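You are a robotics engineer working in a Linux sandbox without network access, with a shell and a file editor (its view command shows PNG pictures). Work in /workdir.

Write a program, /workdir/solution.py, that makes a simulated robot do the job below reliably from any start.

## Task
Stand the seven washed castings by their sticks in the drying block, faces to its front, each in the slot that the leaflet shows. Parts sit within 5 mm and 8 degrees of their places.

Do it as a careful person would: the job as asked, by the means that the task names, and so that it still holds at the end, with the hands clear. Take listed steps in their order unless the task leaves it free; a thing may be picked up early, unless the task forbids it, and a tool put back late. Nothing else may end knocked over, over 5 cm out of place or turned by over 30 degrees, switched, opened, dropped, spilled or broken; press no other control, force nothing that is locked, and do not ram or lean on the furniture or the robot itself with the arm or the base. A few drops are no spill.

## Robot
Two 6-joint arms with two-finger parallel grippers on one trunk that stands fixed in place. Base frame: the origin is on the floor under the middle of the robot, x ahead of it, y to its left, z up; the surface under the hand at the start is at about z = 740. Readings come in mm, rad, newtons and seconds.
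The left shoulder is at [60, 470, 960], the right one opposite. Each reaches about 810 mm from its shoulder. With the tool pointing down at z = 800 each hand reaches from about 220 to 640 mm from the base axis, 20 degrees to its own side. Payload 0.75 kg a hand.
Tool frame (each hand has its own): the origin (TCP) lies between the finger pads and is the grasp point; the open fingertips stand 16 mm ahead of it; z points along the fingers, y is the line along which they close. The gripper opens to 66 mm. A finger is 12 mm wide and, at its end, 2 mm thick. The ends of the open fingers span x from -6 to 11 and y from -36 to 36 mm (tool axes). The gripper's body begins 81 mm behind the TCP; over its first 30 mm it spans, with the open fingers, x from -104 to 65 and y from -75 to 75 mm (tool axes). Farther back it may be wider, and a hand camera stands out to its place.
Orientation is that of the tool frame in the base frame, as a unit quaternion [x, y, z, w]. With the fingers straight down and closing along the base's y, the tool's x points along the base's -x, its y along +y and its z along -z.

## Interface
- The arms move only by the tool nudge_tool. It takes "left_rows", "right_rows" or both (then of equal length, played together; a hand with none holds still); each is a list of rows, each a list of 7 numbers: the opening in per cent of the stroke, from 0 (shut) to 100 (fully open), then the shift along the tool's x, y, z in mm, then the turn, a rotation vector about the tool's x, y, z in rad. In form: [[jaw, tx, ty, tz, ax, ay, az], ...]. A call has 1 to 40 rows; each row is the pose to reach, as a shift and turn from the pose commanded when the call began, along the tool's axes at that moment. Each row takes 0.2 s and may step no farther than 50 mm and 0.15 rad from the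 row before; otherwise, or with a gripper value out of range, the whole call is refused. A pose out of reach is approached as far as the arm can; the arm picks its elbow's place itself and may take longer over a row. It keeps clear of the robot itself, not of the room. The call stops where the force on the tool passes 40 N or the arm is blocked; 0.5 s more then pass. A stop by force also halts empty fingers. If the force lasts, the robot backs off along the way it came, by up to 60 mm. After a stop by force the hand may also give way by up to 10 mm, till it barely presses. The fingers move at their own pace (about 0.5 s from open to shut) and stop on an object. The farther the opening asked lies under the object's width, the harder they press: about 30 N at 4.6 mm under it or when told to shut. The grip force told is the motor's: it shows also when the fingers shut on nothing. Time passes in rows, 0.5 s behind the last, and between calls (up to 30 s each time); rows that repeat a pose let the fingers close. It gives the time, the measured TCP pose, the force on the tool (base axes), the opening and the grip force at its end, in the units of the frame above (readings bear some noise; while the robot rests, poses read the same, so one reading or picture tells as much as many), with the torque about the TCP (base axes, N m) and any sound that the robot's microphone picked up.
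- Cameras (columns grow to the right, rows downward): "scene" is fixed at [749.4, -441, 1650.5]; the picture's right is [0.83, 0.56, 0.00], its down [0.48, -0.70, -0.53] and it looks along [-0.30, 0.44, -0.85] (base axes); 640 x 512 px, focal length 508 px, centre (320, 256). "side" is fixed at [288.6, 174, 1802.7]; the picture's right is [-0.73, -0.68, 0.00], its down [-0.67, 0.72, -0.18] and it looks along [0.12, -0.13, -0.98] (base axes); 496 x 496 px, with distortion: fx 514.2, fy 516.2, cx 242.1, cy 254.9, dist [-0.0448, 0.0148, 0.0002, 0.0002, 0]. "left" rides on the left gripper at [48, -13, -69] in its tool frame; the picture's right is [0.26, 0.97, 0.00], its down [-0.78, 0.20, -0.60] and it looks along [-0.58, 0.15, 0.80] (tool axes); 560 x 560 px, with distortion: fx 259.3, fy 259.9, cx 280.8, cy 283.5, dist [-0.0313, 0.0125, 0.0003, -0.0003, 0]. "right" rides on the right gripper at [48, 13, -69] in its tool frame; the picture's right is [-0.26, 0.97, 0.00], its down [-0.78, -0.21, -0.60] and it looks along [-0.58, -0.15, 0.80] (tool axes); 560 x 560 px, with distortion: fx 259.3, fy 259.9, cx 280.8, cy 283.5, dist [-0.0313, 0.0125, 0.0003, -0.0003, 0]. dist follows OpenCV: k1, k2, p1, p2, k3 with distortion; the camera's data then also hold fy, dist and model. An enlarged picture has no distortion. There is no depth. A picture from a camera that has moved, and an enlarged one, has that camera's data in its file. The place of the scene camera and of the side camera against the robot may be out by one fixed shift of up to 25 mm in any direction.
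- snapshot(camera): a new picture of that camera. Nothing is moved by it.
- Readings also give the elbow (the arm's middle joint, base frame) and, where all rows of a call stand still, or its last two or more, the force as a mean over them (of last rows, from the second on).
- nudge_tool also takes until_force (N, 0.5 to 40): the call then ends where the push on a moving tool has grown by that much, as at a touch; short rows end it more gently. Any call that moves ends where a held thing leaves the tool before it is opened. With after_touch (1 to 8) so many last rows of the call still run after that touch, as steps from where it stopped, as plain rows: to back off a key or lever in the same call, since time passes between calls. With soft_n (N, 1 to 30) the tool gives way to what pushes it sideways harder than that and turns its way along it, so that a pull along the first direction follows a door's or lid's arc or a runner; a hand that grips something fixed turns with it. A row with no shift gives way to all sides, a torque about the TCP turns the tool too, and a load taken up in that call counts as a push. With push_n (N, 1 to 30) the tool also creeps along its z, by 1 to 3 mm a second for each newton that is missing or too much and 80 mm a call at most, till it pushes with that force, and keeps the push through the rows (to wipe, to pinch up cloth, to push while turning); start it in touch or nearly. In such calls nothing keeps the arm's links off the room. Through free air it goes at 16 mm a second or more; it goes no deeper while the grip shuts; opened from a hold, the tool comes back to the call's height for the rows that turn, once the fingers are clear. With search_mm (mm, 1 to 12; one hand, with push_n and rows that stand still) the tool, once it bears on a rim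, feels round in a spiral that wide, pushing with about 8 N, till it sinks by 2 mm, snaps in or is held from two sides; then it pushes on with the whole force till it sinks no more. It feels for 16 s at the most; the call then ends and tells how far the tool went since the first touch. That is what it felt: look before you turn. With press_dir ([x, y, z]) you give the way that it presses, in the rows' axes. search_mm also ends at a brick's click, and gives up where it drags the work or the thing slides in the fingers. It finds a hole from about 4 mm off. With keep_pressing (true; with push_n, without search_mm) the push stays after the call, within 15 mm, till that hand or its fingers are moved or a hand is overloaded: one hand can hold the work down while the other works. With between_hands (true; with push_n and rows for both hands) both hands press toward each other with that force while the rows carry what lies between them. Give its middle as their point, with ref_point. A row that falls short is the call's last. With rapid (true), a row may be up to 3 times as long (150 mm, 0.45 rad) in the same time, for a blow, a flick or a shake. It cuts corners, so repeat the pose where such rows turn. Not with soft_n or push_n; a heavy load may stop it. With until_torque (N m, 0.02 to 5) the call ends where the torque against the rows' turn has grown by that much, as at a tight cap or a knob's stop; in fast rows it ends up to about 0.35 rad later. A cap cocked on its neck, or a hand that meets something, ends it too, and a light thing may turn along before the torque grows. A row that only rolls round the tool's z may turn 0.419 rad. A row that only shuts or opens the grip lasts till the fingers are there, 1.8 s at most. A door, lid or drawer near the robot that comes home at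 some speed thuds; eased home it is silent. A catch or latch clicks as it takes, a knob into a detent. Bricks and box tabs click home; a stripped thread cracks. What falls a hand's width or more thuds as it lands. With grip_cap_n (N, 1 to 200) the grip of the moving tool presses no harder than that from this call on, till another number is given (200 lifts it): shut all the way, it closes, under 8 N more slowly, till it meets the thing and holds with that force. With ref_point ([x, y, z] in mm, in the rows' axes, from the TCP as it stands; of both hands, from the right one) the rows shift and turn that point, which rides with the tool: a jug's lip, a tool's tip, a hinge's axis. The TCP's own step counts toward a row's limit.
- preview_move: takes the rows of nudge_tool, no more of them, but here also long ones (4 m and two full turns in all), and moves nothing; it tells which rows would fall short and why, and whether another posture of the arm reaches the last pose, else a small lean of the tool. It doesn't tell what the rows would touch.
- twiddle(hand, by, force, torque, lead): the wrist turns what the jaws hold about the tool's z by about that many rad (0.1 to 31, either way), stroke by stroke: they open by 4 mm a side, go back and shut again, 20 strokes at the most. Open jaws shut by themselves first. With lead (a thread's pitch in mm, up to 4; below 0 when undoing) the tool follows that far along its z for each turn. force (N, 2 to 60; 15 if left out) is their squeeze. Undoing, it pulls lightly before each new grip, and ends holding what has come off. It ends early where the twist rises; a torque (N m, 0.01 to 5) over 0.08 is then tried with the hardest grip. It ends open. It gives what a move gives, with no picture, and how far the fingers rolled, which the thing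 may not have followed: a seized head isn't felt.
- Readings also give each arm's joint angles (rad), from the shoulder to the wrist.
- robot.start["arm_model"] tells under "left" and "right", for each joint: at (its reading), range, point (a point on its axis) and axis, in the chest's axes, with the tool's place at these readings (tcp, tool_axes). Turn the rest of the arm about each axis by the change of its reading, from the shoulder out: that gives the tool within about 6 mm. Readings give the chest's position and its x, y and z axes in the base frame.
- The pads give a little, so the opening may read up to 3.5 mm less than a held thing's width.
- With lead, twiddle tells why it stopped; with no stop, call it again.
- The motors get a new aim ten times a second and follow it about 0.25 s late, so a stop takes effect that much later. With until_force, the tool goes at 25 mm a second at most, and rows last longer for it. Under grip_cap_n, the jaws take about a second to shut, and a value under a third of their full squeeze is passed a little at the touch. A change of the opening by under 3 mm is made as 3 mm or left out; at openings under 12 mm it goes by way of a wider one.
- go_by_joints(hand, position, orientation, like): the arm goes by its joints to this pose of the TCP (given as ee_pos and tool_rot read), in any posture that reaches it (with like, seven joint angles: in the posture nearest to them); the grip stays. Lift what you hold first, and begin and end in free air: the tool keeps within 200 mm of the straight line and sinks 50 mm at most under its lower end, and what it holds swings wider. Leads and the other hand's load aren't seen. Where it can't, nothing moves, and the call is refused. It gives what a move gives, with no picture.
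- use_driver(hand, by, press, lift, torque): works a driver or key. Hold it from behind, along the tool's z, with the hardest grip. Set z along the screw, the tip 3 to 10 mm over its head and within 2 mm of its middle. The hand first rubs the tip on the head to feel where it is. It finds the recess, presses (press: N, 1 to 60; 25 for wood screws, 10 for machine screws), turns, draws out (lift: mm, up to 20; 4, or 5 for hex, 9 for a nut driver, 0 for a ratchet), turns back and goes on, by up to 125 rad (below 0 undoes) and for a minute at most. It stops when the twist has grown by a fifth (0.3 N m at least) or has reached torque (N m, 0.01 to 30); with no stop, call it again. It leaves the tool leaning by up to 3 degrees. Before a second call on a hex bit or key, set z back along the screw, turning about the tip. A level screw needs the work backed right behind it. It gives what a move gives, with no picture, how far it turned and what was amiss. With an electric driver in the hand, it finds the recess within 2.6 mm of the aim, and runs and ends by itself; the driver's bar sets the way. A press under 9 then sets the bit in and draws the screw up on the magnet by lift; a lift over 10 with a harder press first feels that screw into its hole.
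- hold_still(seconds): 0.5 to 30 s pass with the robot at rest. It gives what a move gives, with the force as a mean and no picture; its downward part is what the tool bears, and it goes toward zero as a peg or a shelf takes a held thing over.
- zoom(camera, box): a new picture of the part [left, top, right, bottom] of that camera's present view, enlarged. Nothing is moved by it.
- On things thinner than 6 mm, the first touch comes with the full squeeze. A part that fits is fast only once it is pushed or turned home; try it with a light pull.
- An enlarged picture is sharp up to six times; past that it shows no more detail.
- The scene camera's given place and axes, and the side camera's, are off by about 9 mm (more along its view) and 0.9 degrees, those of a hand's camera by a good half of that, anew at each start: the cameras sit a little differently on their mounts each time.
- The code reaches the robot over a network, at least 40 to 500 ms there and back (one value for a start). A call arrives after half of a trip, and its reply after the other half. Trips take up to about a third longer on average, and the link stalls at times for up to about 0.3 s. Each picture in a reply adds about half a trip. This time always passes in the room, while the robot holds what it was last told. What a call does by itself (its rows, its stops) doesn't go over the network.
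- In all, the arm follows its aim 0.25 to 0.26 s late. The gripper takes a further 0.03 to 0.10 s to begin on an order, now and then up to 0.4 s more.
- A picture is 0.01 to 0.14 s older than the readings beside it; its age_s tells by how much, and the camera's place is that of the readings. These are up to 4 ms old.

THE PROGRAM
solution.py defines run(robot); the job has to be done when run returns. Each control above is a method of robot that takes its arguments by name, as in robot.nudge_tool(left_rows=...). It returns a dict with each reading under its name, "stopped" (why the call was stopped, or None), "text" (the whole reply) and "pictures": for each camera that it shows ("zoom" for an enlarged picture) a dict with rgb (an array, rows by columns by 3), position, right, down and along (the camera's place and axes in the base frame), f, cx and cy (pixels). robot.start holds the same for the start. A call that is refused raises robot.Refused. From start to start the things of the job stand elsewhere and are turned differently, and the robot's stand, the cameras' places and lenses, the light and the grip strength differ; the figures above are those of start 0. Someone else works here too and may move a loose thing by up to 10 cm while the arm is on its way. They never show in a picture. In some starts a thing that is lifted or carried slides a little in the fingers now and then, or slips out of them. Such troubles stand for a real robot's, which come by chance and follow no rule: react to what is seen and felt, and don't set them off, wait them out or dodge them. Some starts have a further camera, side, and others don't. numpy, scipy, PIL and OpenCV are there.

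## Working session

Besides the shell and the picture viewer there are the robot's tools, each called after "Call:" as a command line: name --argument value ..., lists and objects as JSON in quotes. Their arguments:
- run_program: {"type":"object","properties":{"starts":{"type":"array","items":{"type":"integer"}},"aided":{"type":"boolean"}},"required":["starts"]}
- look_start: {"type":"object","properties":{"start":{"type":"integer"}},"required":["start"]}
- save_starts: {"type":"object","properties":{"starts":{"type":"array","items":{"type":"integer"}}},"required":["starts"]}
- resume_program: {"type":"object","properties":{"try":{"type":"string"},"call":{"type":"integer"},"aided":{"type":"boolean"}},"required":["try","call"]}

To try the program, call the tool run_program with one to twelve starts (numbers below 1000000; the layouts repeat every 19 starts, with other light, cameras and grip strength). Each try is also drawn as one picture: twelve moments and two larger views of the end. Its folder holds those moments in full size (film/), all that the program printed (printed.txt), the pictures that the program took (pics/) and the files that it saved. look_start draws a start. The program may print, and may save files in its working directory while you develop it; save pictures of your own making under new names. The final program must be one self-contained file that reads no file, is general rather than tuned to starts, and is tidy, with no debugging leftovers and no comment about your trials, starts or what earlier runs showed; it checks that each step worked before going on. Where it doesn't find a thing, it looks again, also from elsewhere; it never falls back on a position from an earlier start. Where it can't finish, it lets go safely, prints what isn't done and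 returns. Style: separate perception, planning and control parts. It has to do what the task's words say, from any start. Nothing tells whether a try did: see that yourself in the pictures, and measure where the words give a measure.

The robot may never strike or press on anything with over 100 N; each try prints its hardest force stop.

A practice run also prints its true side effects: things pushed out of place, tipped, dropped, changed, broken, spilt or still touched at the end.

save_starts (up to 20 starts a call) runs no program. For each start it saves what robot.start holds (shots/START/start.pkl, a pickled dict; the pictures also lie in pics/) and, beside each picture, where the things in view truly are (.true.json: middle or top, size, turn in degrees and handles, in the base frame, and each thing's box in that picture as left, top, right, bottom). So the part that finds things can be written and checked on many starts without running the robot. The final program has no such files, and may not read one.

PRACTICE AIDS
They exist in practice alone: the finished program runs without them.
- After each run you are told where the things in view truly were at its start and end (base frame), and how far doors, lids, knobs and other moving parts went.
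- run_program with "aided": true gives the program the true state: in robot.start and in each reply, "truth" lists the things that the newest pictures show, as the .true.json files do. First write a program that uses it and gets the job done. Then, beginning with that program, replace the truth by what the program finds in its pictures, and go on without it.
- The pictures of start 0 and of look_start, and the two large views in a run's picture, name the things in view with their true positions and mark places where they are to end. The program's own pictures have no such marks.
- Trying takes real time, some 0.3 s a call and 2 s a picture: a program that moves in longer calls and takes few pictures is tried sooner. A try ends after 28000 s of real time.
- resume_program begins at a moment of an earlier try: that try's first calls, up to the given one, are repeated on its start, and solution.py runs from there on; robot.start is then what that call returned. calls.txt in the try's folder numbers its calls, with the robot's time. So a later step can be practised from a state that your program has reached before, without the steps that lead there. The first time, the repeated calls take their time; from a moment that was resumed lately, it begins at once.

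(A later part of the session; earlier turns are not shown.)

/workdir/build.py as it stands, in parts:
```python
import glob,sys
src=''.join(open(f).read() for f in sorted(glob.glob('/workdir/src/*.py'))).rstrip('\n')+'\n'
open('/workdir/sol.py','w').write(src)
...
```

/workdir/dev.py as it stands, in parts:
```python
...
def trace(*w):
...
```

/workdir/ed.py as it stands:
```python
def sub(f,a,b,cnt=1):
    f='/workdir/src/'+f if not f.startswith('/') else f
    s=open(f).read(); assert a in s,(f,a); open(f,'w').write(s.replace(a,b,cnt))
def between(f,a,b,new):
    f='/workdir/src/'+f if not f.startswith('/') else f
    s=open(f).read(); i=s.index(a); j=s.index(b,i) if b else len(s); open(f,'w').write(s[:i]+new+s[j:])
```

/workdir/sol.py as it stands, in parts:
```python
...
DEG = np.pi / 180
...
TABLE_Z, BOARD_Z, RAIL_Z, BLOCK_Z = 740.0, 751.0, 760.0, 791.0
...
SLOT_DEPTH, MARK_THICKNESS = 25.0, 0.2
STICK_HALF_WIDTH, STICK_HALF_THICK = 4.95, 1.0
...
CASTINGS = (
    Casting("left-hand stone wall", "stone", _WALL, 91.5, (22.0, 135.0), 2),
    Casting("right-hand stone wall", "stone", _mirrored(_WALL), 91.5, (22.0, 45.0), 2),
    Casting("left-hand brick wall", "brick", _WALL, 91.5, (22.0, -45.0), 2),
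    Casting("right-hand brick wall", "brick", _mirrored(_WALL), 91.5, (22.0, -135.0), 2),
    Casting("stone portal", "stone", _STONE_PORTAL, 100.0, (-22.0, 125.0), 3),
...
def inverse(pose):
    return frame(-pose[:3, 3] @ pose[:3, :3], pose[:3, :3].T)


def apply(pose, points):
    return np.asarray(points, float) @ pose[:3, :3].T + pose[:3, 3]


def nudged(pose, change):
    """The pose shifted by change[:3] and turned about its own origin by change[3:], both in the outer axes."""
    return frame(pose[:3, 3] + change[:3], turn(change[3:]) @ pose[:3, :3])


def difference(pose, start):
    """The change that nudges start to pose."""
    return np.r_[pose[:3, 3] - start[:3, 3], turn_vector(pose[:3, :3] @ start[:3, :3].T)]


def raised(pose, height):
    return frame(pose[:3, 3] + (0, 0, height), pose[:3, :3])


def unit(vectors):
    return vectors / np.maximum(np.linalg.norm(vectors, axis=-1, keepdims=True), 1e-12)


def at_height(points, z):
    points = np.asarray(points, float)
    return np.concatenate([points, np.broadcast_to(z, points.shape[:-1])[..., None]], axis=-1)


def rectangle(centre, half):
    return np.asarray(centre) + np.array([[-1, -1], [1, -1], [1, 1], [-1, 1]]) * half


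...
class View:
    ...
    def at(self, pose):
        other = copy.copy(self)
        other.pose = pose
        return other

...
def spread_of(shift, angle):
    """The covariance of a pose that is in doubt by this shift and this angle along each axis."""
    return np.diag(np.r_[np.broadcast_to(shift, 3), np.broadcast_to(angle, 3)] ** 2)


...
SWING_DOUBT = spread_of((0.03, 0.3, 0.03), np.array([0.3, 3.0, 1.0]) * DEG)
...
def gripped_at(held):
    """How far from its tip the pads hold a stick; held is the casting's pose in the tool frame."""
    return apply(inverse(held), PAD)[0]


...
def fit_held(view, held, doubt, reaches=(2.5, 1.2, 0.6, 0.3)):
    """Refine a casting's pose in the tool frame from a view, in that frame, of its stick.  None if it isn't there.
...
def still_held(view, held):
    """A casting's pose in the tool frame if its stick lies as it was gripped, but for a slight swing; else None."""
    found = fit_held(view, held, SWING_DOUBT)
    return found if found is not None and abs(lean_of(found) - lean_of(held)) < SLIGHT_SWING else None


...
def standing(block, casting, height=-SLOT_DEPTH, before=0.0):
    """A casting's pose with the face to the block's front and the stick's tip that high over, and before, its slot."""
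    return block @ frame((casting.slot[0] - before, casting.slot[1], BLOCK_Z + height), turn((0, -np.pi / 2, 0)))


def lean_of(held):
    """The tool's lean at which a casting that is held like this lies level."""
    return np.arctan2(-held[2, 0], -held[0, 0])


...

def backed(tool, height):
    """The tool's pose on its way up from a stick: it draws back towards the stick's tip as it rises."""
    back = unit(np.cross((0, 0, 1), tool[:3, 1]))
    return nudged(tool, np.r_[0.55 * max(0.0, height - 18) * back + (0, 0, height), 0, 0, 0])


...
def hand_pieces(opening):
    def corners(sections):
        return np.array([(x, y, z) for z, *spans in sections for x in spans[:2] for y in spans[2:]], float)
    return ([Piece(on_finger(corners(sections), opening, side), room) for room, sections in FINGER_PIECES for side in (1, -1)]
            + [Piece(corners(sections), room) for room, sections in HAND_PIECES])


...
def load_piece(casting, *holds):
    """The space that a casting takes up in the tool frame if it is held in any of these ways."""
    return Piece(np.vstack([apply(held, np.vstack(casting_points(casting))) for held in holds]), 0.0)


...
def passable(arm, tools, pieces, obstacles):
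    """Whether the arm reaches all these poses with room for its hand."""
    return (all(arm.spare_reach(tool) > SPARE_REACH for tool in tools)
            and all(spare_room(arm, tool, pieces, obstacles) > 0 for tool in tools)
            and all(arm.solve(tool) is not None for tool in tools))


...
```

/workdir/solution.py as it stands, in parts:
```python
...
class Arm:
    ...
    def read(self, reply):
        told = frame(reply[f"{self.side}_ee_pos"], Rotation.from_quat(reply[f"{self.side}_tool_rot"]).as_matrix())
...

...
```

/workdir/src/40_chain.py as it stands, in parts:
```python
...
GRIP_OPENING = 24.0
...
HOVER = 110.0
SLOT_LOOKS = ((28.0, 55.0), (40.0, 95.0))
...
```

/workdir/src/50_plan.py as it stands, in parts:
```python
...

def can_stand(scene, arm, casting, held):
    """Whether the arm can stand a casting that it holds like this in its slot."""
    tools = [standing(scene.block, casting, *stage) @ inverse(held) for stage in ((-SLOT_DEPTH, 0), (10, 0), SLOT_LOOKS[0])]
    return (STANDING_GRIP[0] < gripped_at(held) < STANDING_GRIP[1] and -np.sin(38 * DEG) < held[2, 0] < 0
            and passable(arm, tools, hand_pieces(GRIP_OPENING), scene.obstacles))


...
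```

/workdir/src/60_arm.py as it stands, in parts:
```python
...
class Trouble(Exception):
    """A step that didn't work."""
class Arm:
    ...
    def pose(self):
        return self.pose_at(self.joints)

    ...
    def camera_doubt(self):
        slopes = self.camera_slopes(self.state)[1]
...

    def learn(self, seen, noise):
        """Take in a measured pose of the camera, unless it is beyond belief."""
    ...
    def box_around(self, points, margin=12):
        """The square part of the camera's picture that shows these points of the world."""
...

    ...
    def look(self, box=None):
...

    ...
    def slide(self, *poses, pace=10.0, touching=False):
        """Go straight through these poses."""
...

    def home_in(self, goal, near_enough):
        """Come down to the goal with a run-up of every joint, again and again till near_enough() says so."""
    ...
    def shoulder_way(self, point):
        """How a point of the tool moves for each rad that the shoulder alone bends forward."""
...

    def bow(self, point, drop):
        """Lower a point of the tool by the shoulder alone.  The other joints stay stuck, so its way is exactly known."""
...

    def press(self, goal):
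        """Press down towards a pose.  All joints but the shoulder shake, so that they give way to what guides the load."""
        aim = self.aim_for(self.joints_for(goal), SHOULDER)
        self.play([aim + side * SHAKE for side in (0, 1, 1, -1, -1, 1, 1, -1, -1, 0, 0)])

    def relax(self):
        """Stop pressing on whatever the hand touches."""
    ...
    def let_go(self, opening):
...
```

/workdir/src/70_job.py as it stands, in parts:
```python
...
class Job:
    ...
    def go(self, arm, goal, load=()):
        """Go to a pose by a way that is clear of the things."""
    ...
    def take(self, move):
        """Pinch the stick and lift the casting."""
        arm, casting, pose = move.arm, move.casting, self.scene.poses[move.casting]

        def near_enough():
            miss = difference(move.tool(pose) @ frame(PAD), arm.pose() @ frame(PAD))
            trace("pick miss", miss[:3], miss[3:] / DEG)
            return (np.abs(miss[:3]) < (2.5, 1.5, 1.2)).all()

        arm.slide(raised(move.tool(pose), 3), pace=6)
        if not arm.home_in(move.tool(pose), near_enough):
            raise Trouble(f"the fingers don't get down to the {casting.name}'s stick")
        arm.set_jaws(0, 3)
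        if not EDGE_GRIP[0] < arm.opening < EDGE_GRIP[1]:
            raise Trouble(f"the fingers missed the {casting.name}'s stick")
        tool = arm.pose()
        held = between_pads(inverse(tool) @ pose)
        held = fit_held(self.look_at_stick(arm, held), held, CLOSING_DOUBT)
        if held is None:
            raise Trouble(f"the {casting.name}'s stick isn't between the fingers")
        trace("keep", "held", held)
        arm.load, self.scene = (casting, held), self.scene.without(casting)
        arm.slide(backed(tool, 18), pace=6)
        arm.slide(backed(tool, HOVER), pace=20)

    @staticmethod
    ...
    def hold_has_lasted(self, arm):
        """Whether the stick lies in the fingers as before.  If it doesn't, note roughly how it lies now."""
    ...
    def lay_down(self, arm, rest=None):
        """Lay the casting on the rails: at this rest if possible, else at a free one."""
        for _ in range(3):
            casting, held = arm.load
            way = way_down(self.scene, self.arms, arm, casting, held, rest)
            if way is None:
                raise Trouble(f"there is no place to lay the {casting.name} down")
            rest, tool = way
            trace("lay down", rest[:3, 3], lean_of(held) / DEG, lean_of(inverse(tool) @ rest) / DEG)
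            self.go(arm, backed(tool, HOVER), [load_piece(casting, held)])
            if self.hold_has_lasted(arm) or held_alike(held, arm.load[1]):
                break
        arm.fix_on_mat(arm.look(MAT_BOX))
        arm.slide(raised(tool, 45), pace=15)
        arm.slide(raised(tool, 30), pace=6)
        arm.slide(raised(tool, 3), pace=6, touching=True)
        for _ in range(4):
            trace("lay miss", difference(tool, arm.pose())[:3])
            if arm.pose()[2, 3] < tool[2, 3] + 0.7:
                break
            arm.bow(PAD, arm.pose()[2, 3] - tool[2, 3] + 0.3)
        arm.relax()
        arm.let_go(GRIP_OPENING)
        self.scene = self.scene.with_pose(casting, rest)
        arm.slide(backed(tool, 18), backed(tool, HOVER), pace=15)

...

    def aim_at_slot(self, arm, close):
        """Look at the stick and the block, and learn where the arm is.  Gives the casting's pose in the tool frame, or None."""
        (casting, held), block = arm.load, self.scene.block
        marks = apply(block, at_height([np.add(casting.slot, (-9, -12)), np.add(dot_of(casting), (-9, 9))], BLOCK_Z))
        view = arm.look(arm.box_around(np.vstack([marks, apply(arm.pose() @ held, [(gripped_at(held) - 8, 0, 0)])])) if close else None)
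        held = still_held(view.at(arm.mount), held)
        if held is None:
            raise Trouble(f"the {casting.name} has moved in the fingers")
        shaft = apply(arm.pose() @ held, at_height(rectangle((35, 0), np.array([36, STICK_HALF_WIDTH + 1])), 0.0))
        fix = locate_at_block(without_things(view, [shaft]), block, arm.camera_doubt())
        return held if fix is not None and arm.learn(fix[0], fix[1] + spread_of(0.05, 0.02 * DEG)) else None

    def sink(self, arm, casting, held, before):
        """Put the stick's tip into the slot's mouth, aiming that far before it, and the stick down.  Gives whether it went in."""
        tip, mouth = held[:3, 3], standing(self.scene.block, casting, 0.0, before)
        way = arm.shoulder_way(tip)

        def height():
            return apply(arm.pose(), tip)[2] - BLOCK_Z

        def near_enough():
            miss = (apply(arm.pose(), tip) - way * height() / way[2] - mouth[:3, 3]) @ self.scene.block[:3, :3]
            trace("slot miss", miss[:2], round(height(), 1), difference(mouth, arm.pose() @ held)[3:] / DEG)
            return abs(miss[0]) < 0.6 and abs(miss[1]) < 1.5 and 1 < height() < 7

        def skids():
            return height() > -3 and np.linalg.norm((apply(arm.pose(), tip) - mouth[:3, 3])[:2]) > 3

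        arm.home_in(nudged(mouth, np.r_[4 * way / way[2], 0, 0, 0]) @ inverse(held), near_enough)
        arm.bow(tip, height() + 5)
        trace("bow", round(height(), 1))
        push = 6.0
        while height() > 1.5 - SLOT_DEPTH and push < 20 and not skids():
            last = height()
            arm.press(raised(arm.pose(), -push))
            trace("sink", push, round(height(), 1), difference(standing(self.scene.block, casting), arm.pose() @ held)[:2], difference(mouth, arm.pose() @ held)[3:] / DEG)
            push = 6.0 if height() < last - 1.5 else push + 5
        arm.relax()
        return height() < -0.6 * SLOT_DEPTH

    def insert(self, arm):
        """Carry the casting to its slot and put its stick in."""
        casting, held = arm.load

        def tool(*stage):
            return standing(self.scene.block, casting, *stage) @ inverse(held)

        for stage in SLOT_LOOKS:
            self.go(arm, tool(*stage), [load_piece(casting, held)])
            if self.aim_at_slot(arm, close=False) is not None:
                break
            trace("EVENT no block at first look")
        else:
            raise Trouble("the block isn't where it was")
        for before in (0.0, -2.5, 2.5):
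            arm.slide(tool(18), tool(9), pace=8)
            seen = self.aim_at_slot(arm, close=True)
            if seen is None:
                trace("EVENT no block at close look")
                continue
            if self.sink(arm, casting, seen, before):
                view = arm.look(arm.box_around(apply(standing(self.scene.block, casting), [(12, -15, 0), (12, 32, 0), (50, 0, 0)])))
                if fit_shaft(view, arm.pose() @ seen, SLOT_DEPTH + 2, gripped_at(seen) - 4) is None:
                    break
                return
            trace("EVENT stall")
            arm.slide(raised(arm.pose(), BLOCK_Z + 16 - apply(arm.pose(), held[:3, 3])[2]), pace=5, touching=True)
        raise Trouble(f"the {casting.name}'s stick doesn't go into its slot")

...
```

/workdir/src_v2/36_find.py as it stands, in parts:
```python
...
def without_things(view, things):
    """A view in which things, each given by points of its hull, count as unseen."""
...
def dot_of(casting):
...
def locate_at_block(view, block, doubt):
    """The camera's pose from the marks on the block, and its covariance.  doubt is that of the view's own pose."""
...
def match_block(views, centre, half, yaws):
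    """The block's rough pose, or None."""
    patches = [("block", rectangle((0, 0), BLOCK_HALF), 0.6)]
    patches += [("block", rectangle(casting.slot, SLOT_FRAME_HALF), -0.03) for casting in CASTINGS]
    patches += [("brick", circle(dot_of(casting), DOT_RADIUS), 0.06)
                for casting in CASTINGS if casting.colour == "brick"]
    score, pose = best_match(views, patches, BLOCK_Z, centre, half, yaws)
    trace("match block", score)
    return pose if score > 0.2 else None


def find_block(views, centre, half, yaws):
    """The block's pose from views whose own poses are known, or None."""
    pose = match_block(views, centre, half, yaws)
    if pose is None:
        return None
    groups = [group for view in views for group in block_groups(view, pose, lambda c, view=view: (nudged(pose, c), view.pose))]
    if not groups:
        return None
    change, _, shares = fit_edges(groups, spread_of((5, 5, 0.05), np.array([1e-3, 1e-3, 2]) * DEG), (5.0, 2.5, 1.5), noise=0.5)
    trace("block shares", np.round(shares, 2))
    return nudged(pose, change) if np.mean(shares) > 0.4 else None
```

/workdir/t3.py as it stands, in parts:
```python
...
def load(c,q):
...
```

```bash
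cd /workdir
python - <<'E'
from ed import *
between('70_job.py','    def sink(self','    def insert(self','''    def sink(self, arm, casting, held, before, aside=0.0, depth=SLOT_DEPTH - 1.5, bias=1.5):
        """Put the stick's tip into the slot's mouth, aiming that far before it, and the stick down.  Gives whether it went in."""
        block, tip = self.scene.block, held[:3, 3]
        mouth, way = nudged(standing(block, casting, 0.0, before), np.r_[0, aside, 0, 0, 0, 0]), arm.shoulder_way(tip)

        def miss():
            return apply(arm.pose(), tip) - mouth[:3, 3]

        def near_enough():
            across = (miss() - way * miss()[2] / way[2]) @ block[:3, :3]
            trace("slot miss", across[:2], round(miss()[2], 1), difference(mouth, arm.pose() @ held)[3:] / DEG)
            return abs(across[0]) < 0.6 and abs(across[1]) < 1.1 and 1 < miss()[2] < 7

        arm.home_in(nudged(mouth, np.r_[4 * way / way[2], 0, 0, 0]) @ inverse(held), near_enough)
        arm.bow(tip, miss()[2] + 5)
        trace("bow", miss())
        # An arm that is held up gives way outwards, which would wedge the tip: so aim inwards, the more the more it strays.
        inwards, push = bias * unit(way * (-1, -1, 0) * np.sign(way[2])), 5.0
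        shift = inwards
        while miss()[2] > -depth and push < 14 and np.linalg.norm(miss()[:2]) < 5.5:
            last = miss()[2]
            arm.press(nudged(mouth, np.r_[shift + (0, 0, last - push), 0, 0, 0]) @ inverse(held))
            trace("sink", push, shift[:2], miss(), difference(mouth, arm.pose() @ held)[3:] / DEG)
            if miss()[2] < last - 2.5:
                shift, push = np.zeros(3), 6.0
            else:
                shift, push = shift - miss() * (1, 1, 0) + inwards, push + 2.5
        arm.relax()
        return miss()[2] < -0.6 * depth

''')
# pick height by a bow
sub('70_job.py','''            return (np.abs(miss[:3]) < (2.5, 1.5, 1.2)).all()
''','''            return abs(miss[0]) < 3 and abs(miss[1]) < 2 and -4.5 < miss[2] < 1.2
''')
sub('70_job.py','''        if not arm.home_in(move.tool(pose), near_enough):
            raise Trouble(f"the fingers don't get down to the {casting.name}'s stick")
''','''        if not (arm.home_in(raised(move.tool(pose), 1), near_enough) and arm.bow_to(move.tool(pose)[2, 3], 1.2)):
            raise Trouble(f"the fingers don't get down to the {casting.name}'s stick")
''')
between('70_job.py','''        for _ in range(4):
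            trace("lay miss"''','''        arm.relax()
        arm.let_go(GRIP_OPENING)
        self.scene = self.scene.with_pose''','''        arm.bow_to(tool[2, 3] - 0.3, 1.0)
''')
sub('60_arm.py','''    def press(self, goal):''','''    def bow_to(self, height, slack):
        """Bow until the tool is no more than slack over this height.  Gives whether it got there."""
        for _ in range(4):
            if self.pose()[2, 3] < height + slack:
                break
            self.bow(np.zeros(3), self.pose()[2, 3] - height)
        trace("bow to", round(self.pose()[2, 3] - height, 1))
        return self.pose()[2, 3] < height + slack

    def press(self, goal):''')
sub('40_chain.py','''def backed(tool, height):
    """The tool's pose on its way up from a stick: it draws back towards the stick's tip as it rises."""
    back = unit(np.cross((0, 0, 1), tool[:3, 1]))
    return nudged(tool, np.r_[0.55 * max(0.0, height - 18) * back + (0, 0, height), 0, 0, 0])
''','''def backed(tool, height, slope=0.55):
    """The tool's pose on its way up from a stick: it draws back towards the stick's tip as it rises."""
    back = unit(np.cross((0, 0, 1), tool[:3, 1]))
    return nudged(tool, np.r_[slope * max(0.0, height - 18) * back + (0, 0, height), 0, 0, 0])
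''')
sub('50_plan.py','def can_stand(','''def way_up(scene, arm, tool):
    """Where a lift from this pose ends: as straight above it as there is room for, so that the load stays over the rails."""
    for slope in (0.0, 0.15, 0.3):
        if passable(arm, [backed(tool, height, slope) for height in (45, 75, HOVER)], hand_pieces(GRIP_OPENING), scene.obstacles):
            return backed(tool, HOVER, slope)
    return backed(tool, HOVER)


def can_stand(''')
sub('70_job.py','''        arm.slide(backed(tool, 18), pace=6)
        arm.slide(backed(tool, HOVER), pace=20)
''','''        arm.slide(raised(tool, 18), pace=6)
        arm.slide(way_up(self.scene, arm, tool), pace=20)
''')
# block: rely on the edge fit
sub('36_find.py','''    trace("match block", score)
    return pose if score > 0.2 else None''','''    trace("match block", score)
    return pose if score > 0.08 else None''')
sub('36_find.py','''    return nudged(pose, change) if np.mean(shares) > 0.4 else None''','''    return nudged(pose, change) if np.median(shares) > 0.5 else None''')
# the wide look doesn't judge the hold
between('70_job.py','    def aim_at_slot(self','    def sink(self','''    def fix_on_block(self, arm, view):
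        """Learn where the arm is from a view, past the held stick, of the marks on the block."""
        shaft = apply(arm.pose() @ arm.load[1], at_height(rectangle((35, 0), np.array([36, STICK_HALF_WIDTH + 1])), 0.0))
        found = locate_at_block(without_things(view, [shaft]), self.scene.block, arm.camera_doubt())
        return found is not None and arm.learn(found[0], found[1] + spread_of(0.05, 0.02 * DEG))

    def aim_at_slot(self, arm):
        """Look at the stick over its slot, and learn where the arm is.  Gives the casting's pose in the tool frame, or None."""
        casting, held = arm.load
        marks = apply(self.scene.block, at_height([np.add(casting.slot, (-9, -12)), np.add(dot_of(casting), (-9, 9))], BLOCK_Z))
        view = arm.look(arm.box_around(np.vstack([marks, apply(arm.pose() @ held, [(gripped_at(held) - 8, 0, 0)])])))
        held = still_held(view.at(arm.mount), held)
        if held is None:
            raise Trouble(f"the {casting.name} has moved in the fingers")
        return held if self.fix_on_block(arm, view) else None

''')
sub('70_job.py','''            if self.aim_at_slot(arm, close=False) is not None:
                break''','''            if not self.hold_has_lasted(arm):
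                raise Trouble(f"the {casting.name} has moved in the fingers")
            if self.fix_on_block(arm, arm.look()):
                break''')
sub('70_job.py','self.aim_at_slot(arm, close=True)','self.aim_at_slot(arm)')
E
cat > exp2.py <<'E'


_insert = Job.insert
def _trials(self, arm):
    casting, held = arm.load
    tool = lambda *stage: standing(self.scene.block, casting, *stage) @ inverse(arm.load[1])
    self.go(arm, tool(*SLOT_LOOKS[0]), [load_piece(casting, held)])
    self.fix_on_block(arm, arm.look())
    k = CASTINGS.index(casting)
    for n, (dx, dy) in enumerate([(0, 0), (1.3, 0), (-1.3, 0), (0, 2), (0, -2), (1, 1.5), (-1, -1.5)]):
        arm.slide(tool(18), tool(9), pace=8)
        held = arm.load[1]
        marks = apply(self.scene.block, at_height([np.add(casting.slot, (-9, -12)), np.add(dot_of(casting), (-9, 9))], BLOCK_Z))
        view = arm.look(arm.box_around(np.vstack([marks, apply(arm.pose() @ held, [(gripped_at(held) - 8, 0, 0)])])))
        seen = fit_held(view.at(arm.mount), held, SWING_DOUBT)
        if seen is None or not self.fix_on_block(arm, view): break
        trace("PIVOT", round((lean_of(seen) - lean_of(held)) / DEG, 1))
        arm.load = casting, seen
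        bias = (1.5, 3.0)[(n + k) % 2]
        trace("TRIAL", k, arm.side, dx, dy, bias)
        ok = self.sink(arm, casting, seen, -dx, dy, 11.0, bias)
        trace("RESULT", ok)
        arm.slide(raised(arm.pose(), BLOCK_Z + 16 - apply(arm.pose(), held[:3, 3])[2]), pace=5, touching=True)
    _insert(self, arm)
Job.insert = _trials
E
python build.py exp2.py dev.py
```

```text
Traceback (most recent call last):
  File "<stdin>", line 57, in <module>
  File "/workdir/ed.py", line 3, in sub
    s=open(f).read(); assert a in s,(f,a); open(f,'w').write(s.replace(a,b,cnt))
                             ^^^^^^
AssertionError: ('/workdir/src/40_chain.py', 'def backed(tool, height):\n    """The tool\'s pose on its way up from a stick: it draws back towards the stick\'s tip as it rises."""\n    back = unit(np.cross((0, 0, 1), tool[:3, 1]))\n    return nudged(tool, np.r_[0.55 * max(0.0, height - 18) * back + (0, 0, height), 0, 0, 0])\n')
```

Call:
run_program --starts '[9,18]'

```text
start 9: the program crashed; ended at 98 s after 53 calls; force stops 0; side effects: washed wall is still touched; picture: runs/016_start9/film.png
truly, at the start (base frame, mm): drying block middle [441.0, -1.0, 771.0], turned -86.0 degrees; washed stone portal middle [352.0, 389.0, 764.0], turned -86.0 degrees; washed brick portal middle [357.0, 259.0, 764.0], turned -86.0 degrees; washed bridge face middle [391.0, -282.0, 764.0], turned -86.0 degrees; washed left-hand stone wall middle [330.0, -90.0, 764.0], turned -86.0 degrees; washed right-hand stone wall middle [406.0, -412.0, 764.0], turned -86.0 degrees; washed left-hand brick wall middle [317.0, 119.0, 764.0], turned -86.0 degrees; washed right-hand brick wall middle [324.0, 8.0, 764.0], turned -86.0 degrees; long work board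 middle [373.0, -6.0, 750.0], turned -86.0 degrees; drying leaflet middle [691.0, 1.0, 873.0], turned -94.0 degrees
truly, at the end (base frame, mm): drying block middle [441.0, -1.0, 771.0], turned -86.0 degrees; washed stone portal middle [352.0, 389.0, 764.0], turned -86.0 degrees; washed brick portal middle [357.0, 259.0, 764.0], turned -86.0 degrees; washed bridge face middle [391.0, -282.0, 764.0], turned -86.0 degrees; washed left-hand stone wall middle [330.0, -90.0, 764.0], turned -86.0 degrees; washed right-hand stone wall middle [406.0, -412.0, 764.0], turned -86.0 degrees; washed left-hand brick wall middle [409.0, -44.0, 885.0], turned -93.0 degrees; washed right-hand brick wall middle [324.0, 8.0, 764.0], turned -86.0 degrees; long work board middle [373.0, -6.0, 750.0], turned -86.0 degrees; drying leaflet middle [691.0, 1.0, 873.0], turned -94.0 degrees
Traceback (most recent call last):
  File "solution.py", line 2034, in run
    _run(robot)
    ~~~~^^^^^^^
  File "solution.py", line 1974, in run
    Job(robot).run()
    ~~~~~~~~~~~~~~^^
  File "solution.py", line 1957, in run
    self.work()
    ~~~~~~~~~^^
  File "solution.py", line 1947, in work
    self.carry_out(move)
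    ~~~~~~~~~~~~~~^^^^^^
  File "solution.py", line 1925, in carry_out
    self.stand(arm)
    ~~~~~~~~~~^^^^^
  File "solution.py", line 1866, in stand
    self.insert(arm)
    ~~~~~~~~~~~^^^^^
  File "solution.py", line 1983, in _trials
    self.fix_on_block(arm, arm.look())
    ^^^^^^^^^^^^^^^^^
AttributeError: 'Job' object has no attribute 'fix_on_block'

start 18: the program crashed; ended at 92 s after 52 calls; force stops 0; side effects: washed wall is still touched; picture: runs/016_start18/film.png
truly, at the start (base frame, mm): drying block middle [444.0, -105.0, 771.0], turned -89.0 degrees; washed stone portal middle [371.0, 289.0, 764.0], turned -89.0 degrees; washed brick portal middle [371.0, 159.0, 764.0], turned -89.0 degrees; washed bridge face middle [382.0, -383.0, 764.0], turned -89.0 degrees; washed left-hand stone wall middle [329.0, -189.0, 764.0], turned -89.0 degrees; washed right-hand stone wall middle [392.0, -514.0, 764.0], turned -89.0 degrees; washed left-hand brick wall middle [325.0, 21.0, 764.0], turned -89.0 degrees; washed right-hand brick wall middle [327.0, -90.0, 764.0], turned -89.0 degrees; long work board middle [376.0, -106.0, 750.0], turned -89.0 degrees; drying leaflet middle [678.0, -158.0, 873.0], turned -95.0 degrees
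truly, at the end (base frame, mm): drying block middle [444.0, -105.0, 771.0], turned -89.0 degrees; washed stone portal middle [371.0, 289.0, 764.0], turned -89.0 degrees; washed brick portal middle [371.0, 159.0, 764.0], turned -89.0 degrees; washed bridge face middle [382.0, -383.0, 764.0], turned -89.0 degrees; washed left-hand stone wall middle [329.0, -189.0, 764.0], turned -89.0 degrees; washed right-hand stone wall middle [392.0, -514.0, 764.0], turned -89.0 degrees; washed left-hand brick wall middle [325.0, 21.0, 764.0], turned -89.0 degrees; washed right-hand brick wall middle [414.0, -246.0, 886.0], turned -90.0 degrees; long work board middle [376.0, -106.0, 750.0], turned -89.0 degrees; yellow plug middle [341.0, 508.0, 746.0], turned -91.0 degrees; red plug middle [293.0, 525.0, 746.0], turned -91.0 degrees; blue plug middle [341.0, 542.0, 746.0], turned -91.0 degrees; white plug middle [293.0, 559.0, 746.0], turned -91.0 degrees; black plug middle [341.0, 576.0, 746.0], turned -91.0 degrees; drying leaflet middle [678.0, -158.0, 873.0], turned -95.0 degrees; green plug middle [293.0, 593.0, 746.0], turned -91.0 degrees
Traceback (most recent call last):
  File "solution.py", line 2034, in run
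    _run(robot)
    ~~~~^^^^^^^
  File "solution.py", line 1974, in run
    Job(robot).run()
    ~~~~~~~~~~~~~~^^
  File "solution.py", line 1957, in run
    self.work()
    ~~~~~~~~~^^
  File "solution.py", line 1947, in work
    self.carry_out(move)
    ~~~~~~~~~~~~~~^^^^^^
  File "solution.py", line 1925, in carry_out
    self.stand(arm)
    ~~~~~~~~~~^^^^^
  File "solution.py", line 1866, in stand
    self.insert(arm)
    ~~~~~~~~~~~^^^^^
  File "solution.py", line 1983, in _trials
    self.fix_on_block(arm, arm.look())
    ^^^^^^^^^^^^^^^^^
AttributeError: 'Job' object has no attribute 'fix_on_block'
```

```bash
cd /workdir && grep -ln "def backed\|^SLOT_LOOKS" src/* && python - <<'E'
from ed import *
import glob
f=[x for x in glob.glob('/workdir/src/*') if 'def backed' in open(x).read()][0]
sub(f,'def backed(tool, height):','def backed(tool, height, slope=0.55):')
sub(f,'np.r_[0.55 * max(0.0, height - 18)','np.r_[slope * max(0.0, height - 18)')
sub('50_plan.py','def can_stand(','''def way_up(scene, arm, tool):
    """Where a lift from this pose ends: as straight above it as there is room for, so that the load stays over the rails."""
    for slope in (0.0, 0.15, 0.3):
        if passable(arm, [backed(tool, height, slope) for height in (45, 75, HOVER)], hand_pieces(GRIP_OPENING), scene.obstacles):
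            return backed(tool, HOVER, slope)
    return backed(tool, HOVER)


def can_stand(''')
sub('70_job.py','''        arm.slide(backed(tool, 18), pace=6)
        arm.slide(backed(tool, HOVER), pace=20)
''','''        arm.slide(raised(tool, 18), pace=6)
        arm.slide(way_up(self.scene, arm, tool), pace=20)
''')
sub('36_find.py','''    return pose if score > 0.2 else None''','''    return pose if score > 0.08 else None''')
sub('36_find.py','''    return nudged(pose, change) if np.mean(shares) > 0.4 else None''','''    return nudged(pose, change) if np.median(shares) > 0.5 else None''')
between('70_job.py','    def aim_at_slot(self','    def sink(self','''    def fix_on_block(self, arm, view):
        """Learn where the arm is from a view, past the held stick, of the marks on the block."""
        shaft = apply(arm.pose() @ arm.load[1], at_height(rectangle((35, 0), np.array([36, STICK_HALF_WIDTH + 1])), 0.0))
        found = locate_at_block(without_things(view, [shaft]), self.scene.block, arm.camera_doubt())
        return found is not None and arm.learn(found[0], found[1] + spread_of(0.05, 0.02 * DEG))

    def aim_at_slot(self, arm):
        """Look at the stick over its slot, and learn where the arm is.  Gives the casting's pose in the tool frame, or None."""
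        casting, held = arm.load
        marks = apply(self.scene.block, at_height([np.add(casting.slot, (-9, -12)), np.add(dot_of(casting), (-9, 9))], BLOCK_Z))
        view = arm.look(arm.box_around(np.vstack([marks, apply(arm.pose() @ held, [(gripped_at(held) - 8, 0, 0)])])))
        held = still_held(view.at(arm.mount), held)
        if held is None:
            raise Trouble(f"the {casting.name} has moved in the fingers")
        return held if self.fix_on_block(arm, view) else None

''')
sub('70_job.py','''            if self.aim_at_slot(arm, close=False) is not None:
                break''','''            if not self.hold_has_lasted(arm):
                raise Trouble(f"the {casting.name} has moved in the fingers")
            if self.fix_on_block(arm, arm.look()):
                break''')
sub('70_job.py','self.aim_at_slot(arm, close=True)','self.aim_at_slot(arm)')
print('ok')
E
cat > lint.py <<'E'
"""names used but never defined, attributes of self/arm that no class defines, and unused definitions"""
import ast,builtins,sys,re
src=open(sys.argv[1] if len(sys.argv)>1 else 'solution.py').read(); t=ast.parse(src)
defined=set(dir(builtins)); attrs=set(); top=set()
for n in ast.walk(t):
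    if isinstance(n,(ast.FunctionDef,ast.ClassDef)): defined.add(n.name); attrs.add(n.name); top.add(n.name)
    elif isinstance(n,ast.Name) and isinstance(n.ctx,ast.Store):
        defined.add(n.id); attrs.add(n.id)
        if n.id.isupper(): top.add(n.id)
    elif isinstance(n,ast.arg): defined.add(n.arg)
    elif isinstance(n,ast.alias): defined.add((n.asname or n.name).split('.')[0]); top.add((n.asname or n.name).split('.')[0])
    elif isinstance(n,ast.ExceptHandler) and n.name: defined.add(n.name)
    elif isinstance(n,ast.Attribute) and isinstance(n.ctx,ast.Store): attrs.add(n.attr)
for n in ast.walk(t):
    if isinstance(n,ast.Name) and n.id not in defined: print('undefined',n.id,n.lineno)
    if isinstance(n,ast.Attribute) and isinstance(n.value,ast.Name) and n.value.id in('self','arm','move','scene','casting','view') and n.attr not in attrs: print('no attr',n.attr,n.lineno)
print('unused:',[x for x in top if len(re.findall(r'\b'+x+r'\b',src))<2 and not x.startswith('__')])
E
python build.py exp2.py dev.py; python lint.py
```

```text
src/40_chain.py
src/45_room.py
ok
unused: ['_time']
```

Call:
run_program --starts '[9,18]'

```text
start 9: the program ran to its end; ended at 10967 s after 5510 calls; force stops 0; side effects: none; picture: runs/017_start9/film.png
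truly, at the start (base frame, mm): drying block middle [441.0, -1.0, 771.0], turned -86.0 degrees; washed stone portal middle [352.0, 389.0, 764.0], turned -86.0 degrees; washed brick portal middle [357.0, 259.0, 764.0], turned -86.0 degrees; washed bridge face middle [391.0, -282.0, 764.0], turned -86.0 degrees; washed left-hand stone wall middle [330.0, -90.0, 764.0], turned -86.0 degrees; washed right-hand stone wall middle [406.0, -412.0, 764.0], turned -86.0 degrees; washed left-hand brick wall middle [317.0, 119.0, 764.0], turned -86.0 degrees; washed right-hand brick wall middle [324.0, 8.0, 764.0], turned -86.0 degrees; long work board middle [373.0, -6.0, 750.0], turned -86.0 degrees; drying leaflet middle [691.0, 1.0, 873.0], turned -94.0 degrees
truly, at the end (base frame, mm): drying block middle [431.0, 3.0, 771.0], turned -88.0 degrees; washed stone portal middle [399.0, 127.0, 827.0], turned -88.0 degrees; washed brick portal middle [404.0, 13.0, 824.0], turned -88.0 degrees; washed bridge face middle [394.0, -284.0, 764.0], turned -87.0 degrees; washed left-hand stone wall middle [328.0, -91.0, 764.0], turned -87.0 degrees; washed right-hand stone wall middle [454.0, -387.0, 770.0], turned 3.0 degrees; washed left-hand brick wall middle [311.0, 104.0, 764.0], turned -86.0 degrees; washed right-hand brick wall middle [316.0, 0.0, 764.0], turned -87.0 degrees; yellow plug middle [340.0, 608.0, 746.0], turned -91.0 degrees; red plug middle [292.0, 625.0, 746.0], turned -91.0 degrees; blue plug middle [340.0, 642.0, 746.0], turned -91.0 degrees; white plug middle [292.0, 659.0, 746.0], turned -91.0 degrees; black plug middle [340.0, 676.0, 746.0], turned -91.0 degrees; green plug middle [292.0, 693.0, 746.0], turned -91.0 degrees; red lead middle [571.0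, 624.0, 742.0]; white lead middle [571.0, 658.0, 742.0]
 -4 5
434 the right-hand brick wall has moved in the fingers
464 the right-hand brick wall has moved in the fingers
466 moved in hand 0 -1
494 moved in hand -3 3
494 the left-hand brick wall has moved in the fingers
523 moved in hand 1 -6
523 the left-hand brick wall has moved in the fingers
552 moved in hand 0 -1
552 the left-hand brick wall has moved in the fingers
554 moved in hand -3 6
582 moved in hand -2 2
582 the left-hand brick wall has moved in the fingers
584 moved in hand 0 0
612 moved in hand -4 4
612 the left-hand brick wall has moved in the fingers
641 moved in hand -1 -6
641 the left-hand brick wall has moved in the fingers
670 moved in hand 17 106
670 the right-hand stone wall has moved in the fingers
672 moved in hand 0 0
674 moved in hand 0 0
687 survey incomplete
699 survey incomplete
711 survey incomplete
725 moved in hand 0 -4
725 the left-hand brick wall has moved in the fingers
740 survey incomplete
752 survey incomplete
764 survey incomplete
776 the left-hand brick wall has moved in the fingers
778 moved in hand -1 -1
792 survey incomplete
804 survey incomplete
816 survey incomplete
816 no move
828 survey incomplete
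840 survey incomplete
852 survey incomplete
852 no move
864 survey incomplete
876 survey incomplete
888 survey incomplete
888 no move
900 survey incomplete
912 survey incomplete
924 survey incomplete
939 stall
940 stall
941 the brick portal has moved in the fingers
943 moved in hand -7 15
945 moved in hand -1 0
973 stall
990 moved in hand 0 -4
990 the bridge face has moved in the fingers
1019 moved in hand -1 -4
1019 the bridge face has moved in the fingers
1049 the bridge face has moved in the fingers
1051 moved in hand 0 -1
1079 moved in hand 0 -4
1079 the bridge face has moved in the fingers
1108 moved in hand 0 -2
1108 the bridge face has moved in the fingers
1137 moved in hand -1 -2
1137 the bridge face has moved in the fingers
1166 moved in hand 0 0
1166 the bridge face has moved in the fingers
1168 moved in hand 0 0
1170 moved in hand 0 0
1197 moved in hand 0 -4
1197 the bridge face has moved in the fingers
1243 moved in hand 0 -4
1243 the bridge face has moved in the fingers
1272 moved in hand 0 -4
1272 the bridge face has moved in the fingers
1301 moved in hand 1 -3
1301 the bridge face has moved in the fingers
1330 moved in hand -1 -1
1330 the bridge face has moved in the fingers
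Not done: the left-hand stone wall, the right-hand stone wall, the left-hand brick wall, the right-hand brick wall, the bridge face.

start 18: the program ran to its end; ended at 3738 s after 2058 calls; force stops 0; side effects: none; picture: runs/017_start18/film.png
truly, at the start (base frame, mm): drying block middle [444.0, -105.0, 771.0], turned -89.0 degrees; washed stone portal middle [371.0, 289.0, 764.0], turned -89.0 degrees; washed brick portal middle [371.0, 159.0, 764.0], turned -89.0 degrees; washed bridge face middle [382.0, -383.0, 764.0], turned -89.0 degrees; washed left-hand stone wall middle [329.0, -189.0, 764.0], turned -89.0 degrees; washed right-hand stone wall middle [392.0, -514.0, 764.0], turned -89.0 degrees; washed left-hand brick wall middle [325.0, 21.0, 764.0], turned -89.0 degrees; washed right-hand brick wall middle [327.0, -90.0, 764.0], turned -89.0 degrees; long work board middle [376.0, -106.0, 750.0], turned -89.0 degrees; drying leaflet middle [678.0, -158.0, 873.0], turned -95.0 degrees
truly, at the end (base frame, mm): drying block middle [435.0, -108.0, 771.0], turned -89.0 degrees; washed stone portal middle [405.0, 15.0, 827.0], turned -89.0 degrees; washed brick portal middle [398.0, -108.0, 802.0], turned -94.0 degrees; washed bridge face middle [411.0, -227.0, 824.0], turned -89.0 degrees; washed left-hand stone wall middle [449.0, 28.0, 831.0], turned -89.0 degrees; washed right-hand stone wall middle [451.0, -64.0, 831.0], turned -89.0 degrees; washed left-hand brick wall middle [453.0, -152.0, 831.0], turned -89.0 degrees; washed right-hand brick wall middle [454.0, -244.0, 831.0], turned -89.0 degrees; yellow plug middle [341.0, 508.0, 746.0], turned -91.0 degrees; red plug middle [293.0, 525.0, 746.0], turned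 -91.0 degrees; blue plug middle [341.0, 542.0, 746.0], turned -91.0 degrees; white plug middle [293.0, 559.0, 746.0], turned -91.0 degrees; black plug middle [341.0, 576.0, 746.0], turned -91.0 degrees; green plug middle [293.0, 593.0, 746.0], turned -91.0 degrees; red lead middle [571.0, 524.0, 742.0]; white lead middle [571.0, 558.0, 742.0]
87 moved in hand -1 -1
87 the left-hand stone wall has moved in the fingers
116 moved in hand 0 -1
116 the left-hand stone wall has moved in the fingers
145 moved in hand 3 -6
145 the left-hand stone wall has moved in the fingers
174 moved in hand 1 -4
174 the left-hand stone wall has moved in the fingers
203 moved in hand 1 -5
203 the left-hand stone wall has moved in the fingers
255 moved in hand 1 -4
255 the bridge face has moved in the fingers
304 the brick portal doesn't seem to stand in its slot
316 survey incomplete
328 survey incomplete
340 survey incomplete
357 no move
369 survey incomplete
381 survey incomplete
393 survey incomplete
393 no move
405 survey incomplete
417 survey incomplete
429 survey incomplete
429 no move
441 survey incomplete
453 survey incomplete
465 survey incomplete
Not done: the brick portal.
```

```bash
cd /workdir && cat > t13.py <<'E'
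import re,sys,numpy as np,collections
T=[]
num=lambda s:[float(x) for x in re.findall(r'-?\d+\.?\d*(?:e-?\d+)?',s)]
for name in sys.argv[1:]:
    cur=None; last=None
    for l in open(f'runs/{name}/log.txt'):
        if l.startswith('MOVE'): last=None
        if l.startswith('PIVOT') and last is not None: last['pivot']=num(l)[0]; last=None
        if l.startswith('TRIAL'):
            w=l.split(); cur=dict(run=name,k=int(w[1]),side=w[2],dx=float(w[3]),dy=float(w[4]),bias=float(w[5]),s=[],homes=0,pivot=np.nan)
        elif cur is not None:
            if l.startswith('slot miss'): cur['homes']+=1; cur['miss']=num(l)[:2]
            if l.startswith('bow ['): cur['bow']=num(l)
            if l.startswith('sink'): cur['s'].append(num(l))
            if l.startswith('RESULT'): cur['ok']='True' in l; T.append(cur); last=cur; cur=None
print(len(T),'homes',collections.Counter(t['homes'] for t in T))
for key in ('bias','side','k'):
  for v in sorted({t[key] for t in T}):
    g=[t for t in T if t[key]==v]; print(key,v,len(g),'ok %.2f'%np.mean([t['ok'] for t in g]))
for b in (1.5,3.0):
  for d in sorted({(t['dx'],t['dy']) for t in T}):
    g=[t for t in T if (t['dx'],t['dy'])==d and t['bias']==b]
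    print(b,d,len(g),'ok %.2f'%np.mean([t['ok'] for t in g]),'bow z %.1f x %.1f'%(np.median([t['bow'][2] for t in g]),np.median([t['bow'][0]+t['dx'] for t in g])),'first z %.1f'%np.median([t['s'][0][5] for t in g if t['s']]),'stalled %.2f'%np.mean([t['s'][0][5]>t['bow'][2]-2.5 for t in g if t['s']]),'n %.1f'%np.mean([len(t['s']) for t in g]),'end x %.1f'%np.median([t['s'][-1][3]+t['dx'] for t in g if t['s']]),'pivot %.1f sd %.1f'%(np.nanmedian([t['pivot'] for t in g]),np.nanstd([t['pivot'] for t in g])))
E
python t13.py 017_start9 017_start18 2>&1 | grep -v Warn
```

```text
  print(b,d,len(g),'ok %.2f'%np.mean([t['ok'] for t in g]),'bow z %.1f x %.1f'%(np.median([t['bow'][2] for t in g]),np.median([t['bow'][0]+t['dx'] for t in g])),'first z %.1f'%np.median([t['s'][0][5] for t in g if t['s']]),'stalled %.2f'%np.mean([t['s'][0][5]>t['bow'][2]-2.5 for t in g if t['s']]),'n %.1f'%np.mean([len(t['s']) for t in g]),'end x %.1f'%np.median([t['s'][-1][3]+t['dx'] for t in g if t['s']]),'pivot %.1f sd %.1f'%(np.nanmedian([t['pivot'] for t in g]),np.nanstd([t['pivot'] for t in g])))
  var = nanvar(a, axis=axis, dtype=dtype, out=out, ddof=ddof,
344 homes Counter({1: 153, 2: 93, 3: 47, 4: 18, 5: 17, 6: 8, 7: 5, 8: 3})
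bias 1.5 177 ok 0.89
bias 3.0 167 ok 0.83
side left 92 ok 0.79
side right 252 ok 0.89
k 0 39 ok 0.95
k 1 14 ok 0.64
k 2 71 ok 0.83
k 3 87 ok 0.83
k 4 14 ok 1.00
k 5 21 ok 0.38
k 6 98 ok 1.00
1.5 (-1.3, 0.0) 33 ok 0.88 bow z -1.2 x -0.6 first z -6.0 stalled 0.24 n 2.5 end x -0.8 pivot 3.2 sd 1.2
1.5 (-1.0, -1.5) 27 ok 0.93 bow z -1.3 x -0.7 first z -5.7 stalled 0.11 n 2.4 end x -0.9 pivot nan sd nan
1.5 (0.0, -2.0) 30 ok 0.93 bow z -2.0 x 0.5 first z -7.1 stalled 0.10 n 2.1 end x 0.1 pivot 1.9 sd 1.2
1.5 (0.0, 0.0) 35 ok 1.00 bow z -1.8 x 0.8 first z -7.6 stalled 0.03 n 2.0 end x 0.5 pivot 1.6 sd 1.0
1.5 (0.0, 2.0) 17 ok 0.71 bow z -2.1 x 0.5 first z -6.0 stalled 0.35 n 2.7 end x 1.1 pivot 1.7 sd 1.1
1.5 (1.0, 1.5) 17 ok 0.65 bow z -2.1 x 0.7 first z -6.6 stalled 0.41 n 2.9 end x 1.5 pivot 0.9 sd 1.7
1.5 (1.3, 0.0) 18 ok 1.00 bow z -1.8 x 1.6 first z -7.3 stalled 0.00 n 1.9 end x 1.6 pivot 0.7 sd 1.2
3.0 (-1.3, 0.0) 18 ok 0.61 bow z -0.6 x -0.5 first z -3.1 stalled 0.50 n 3.0 end x -1.5 pivot 2.9 sd 1.4
3.0 (-1.0, -1.5) 17 ok 0.53 bow z -1.9 x -0.7 first z -4.6 stalled 0.59 n 3.3 end x -1.6 pivot nan sd nan
3.0 (0.0, -2.0) 17 ok 0.71 bow z -1.4 x 0.6 first z -4.5 stalled 0.41 n 2.9 end x -0.4 pivot 2.1 sd 1.4
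3.0 (0.0, 0.0) 18 ok 0.89 bow z -1.3 x 0.7 first z -6.1 stalled 0.22 n 2.4 end x 0.4 pivot 2.2 sd 1.3
3.0 (0.0, 2.0) 32 ok 0.94 bow z -2.0 x 0.6 first z -7.0 stalled 0.12 n 2.2 end x 0.3 pivot 1.9 sd 1.2
3.0 (1.0, 1.5) 30 ok 0.93 bow z -3.8 x 0.8 first z -9.5 stalled 0.07 n 2.0 end x 1.0 pivot 1.0 sd 1.4
3.0 (1.3, 0.0) 35 ok 0.94 bow z -2.8 x 1.6 first z -9.6 stalled 0.06 n 1.9 end x 0.8 pivot 1.2 sd 1.6
```

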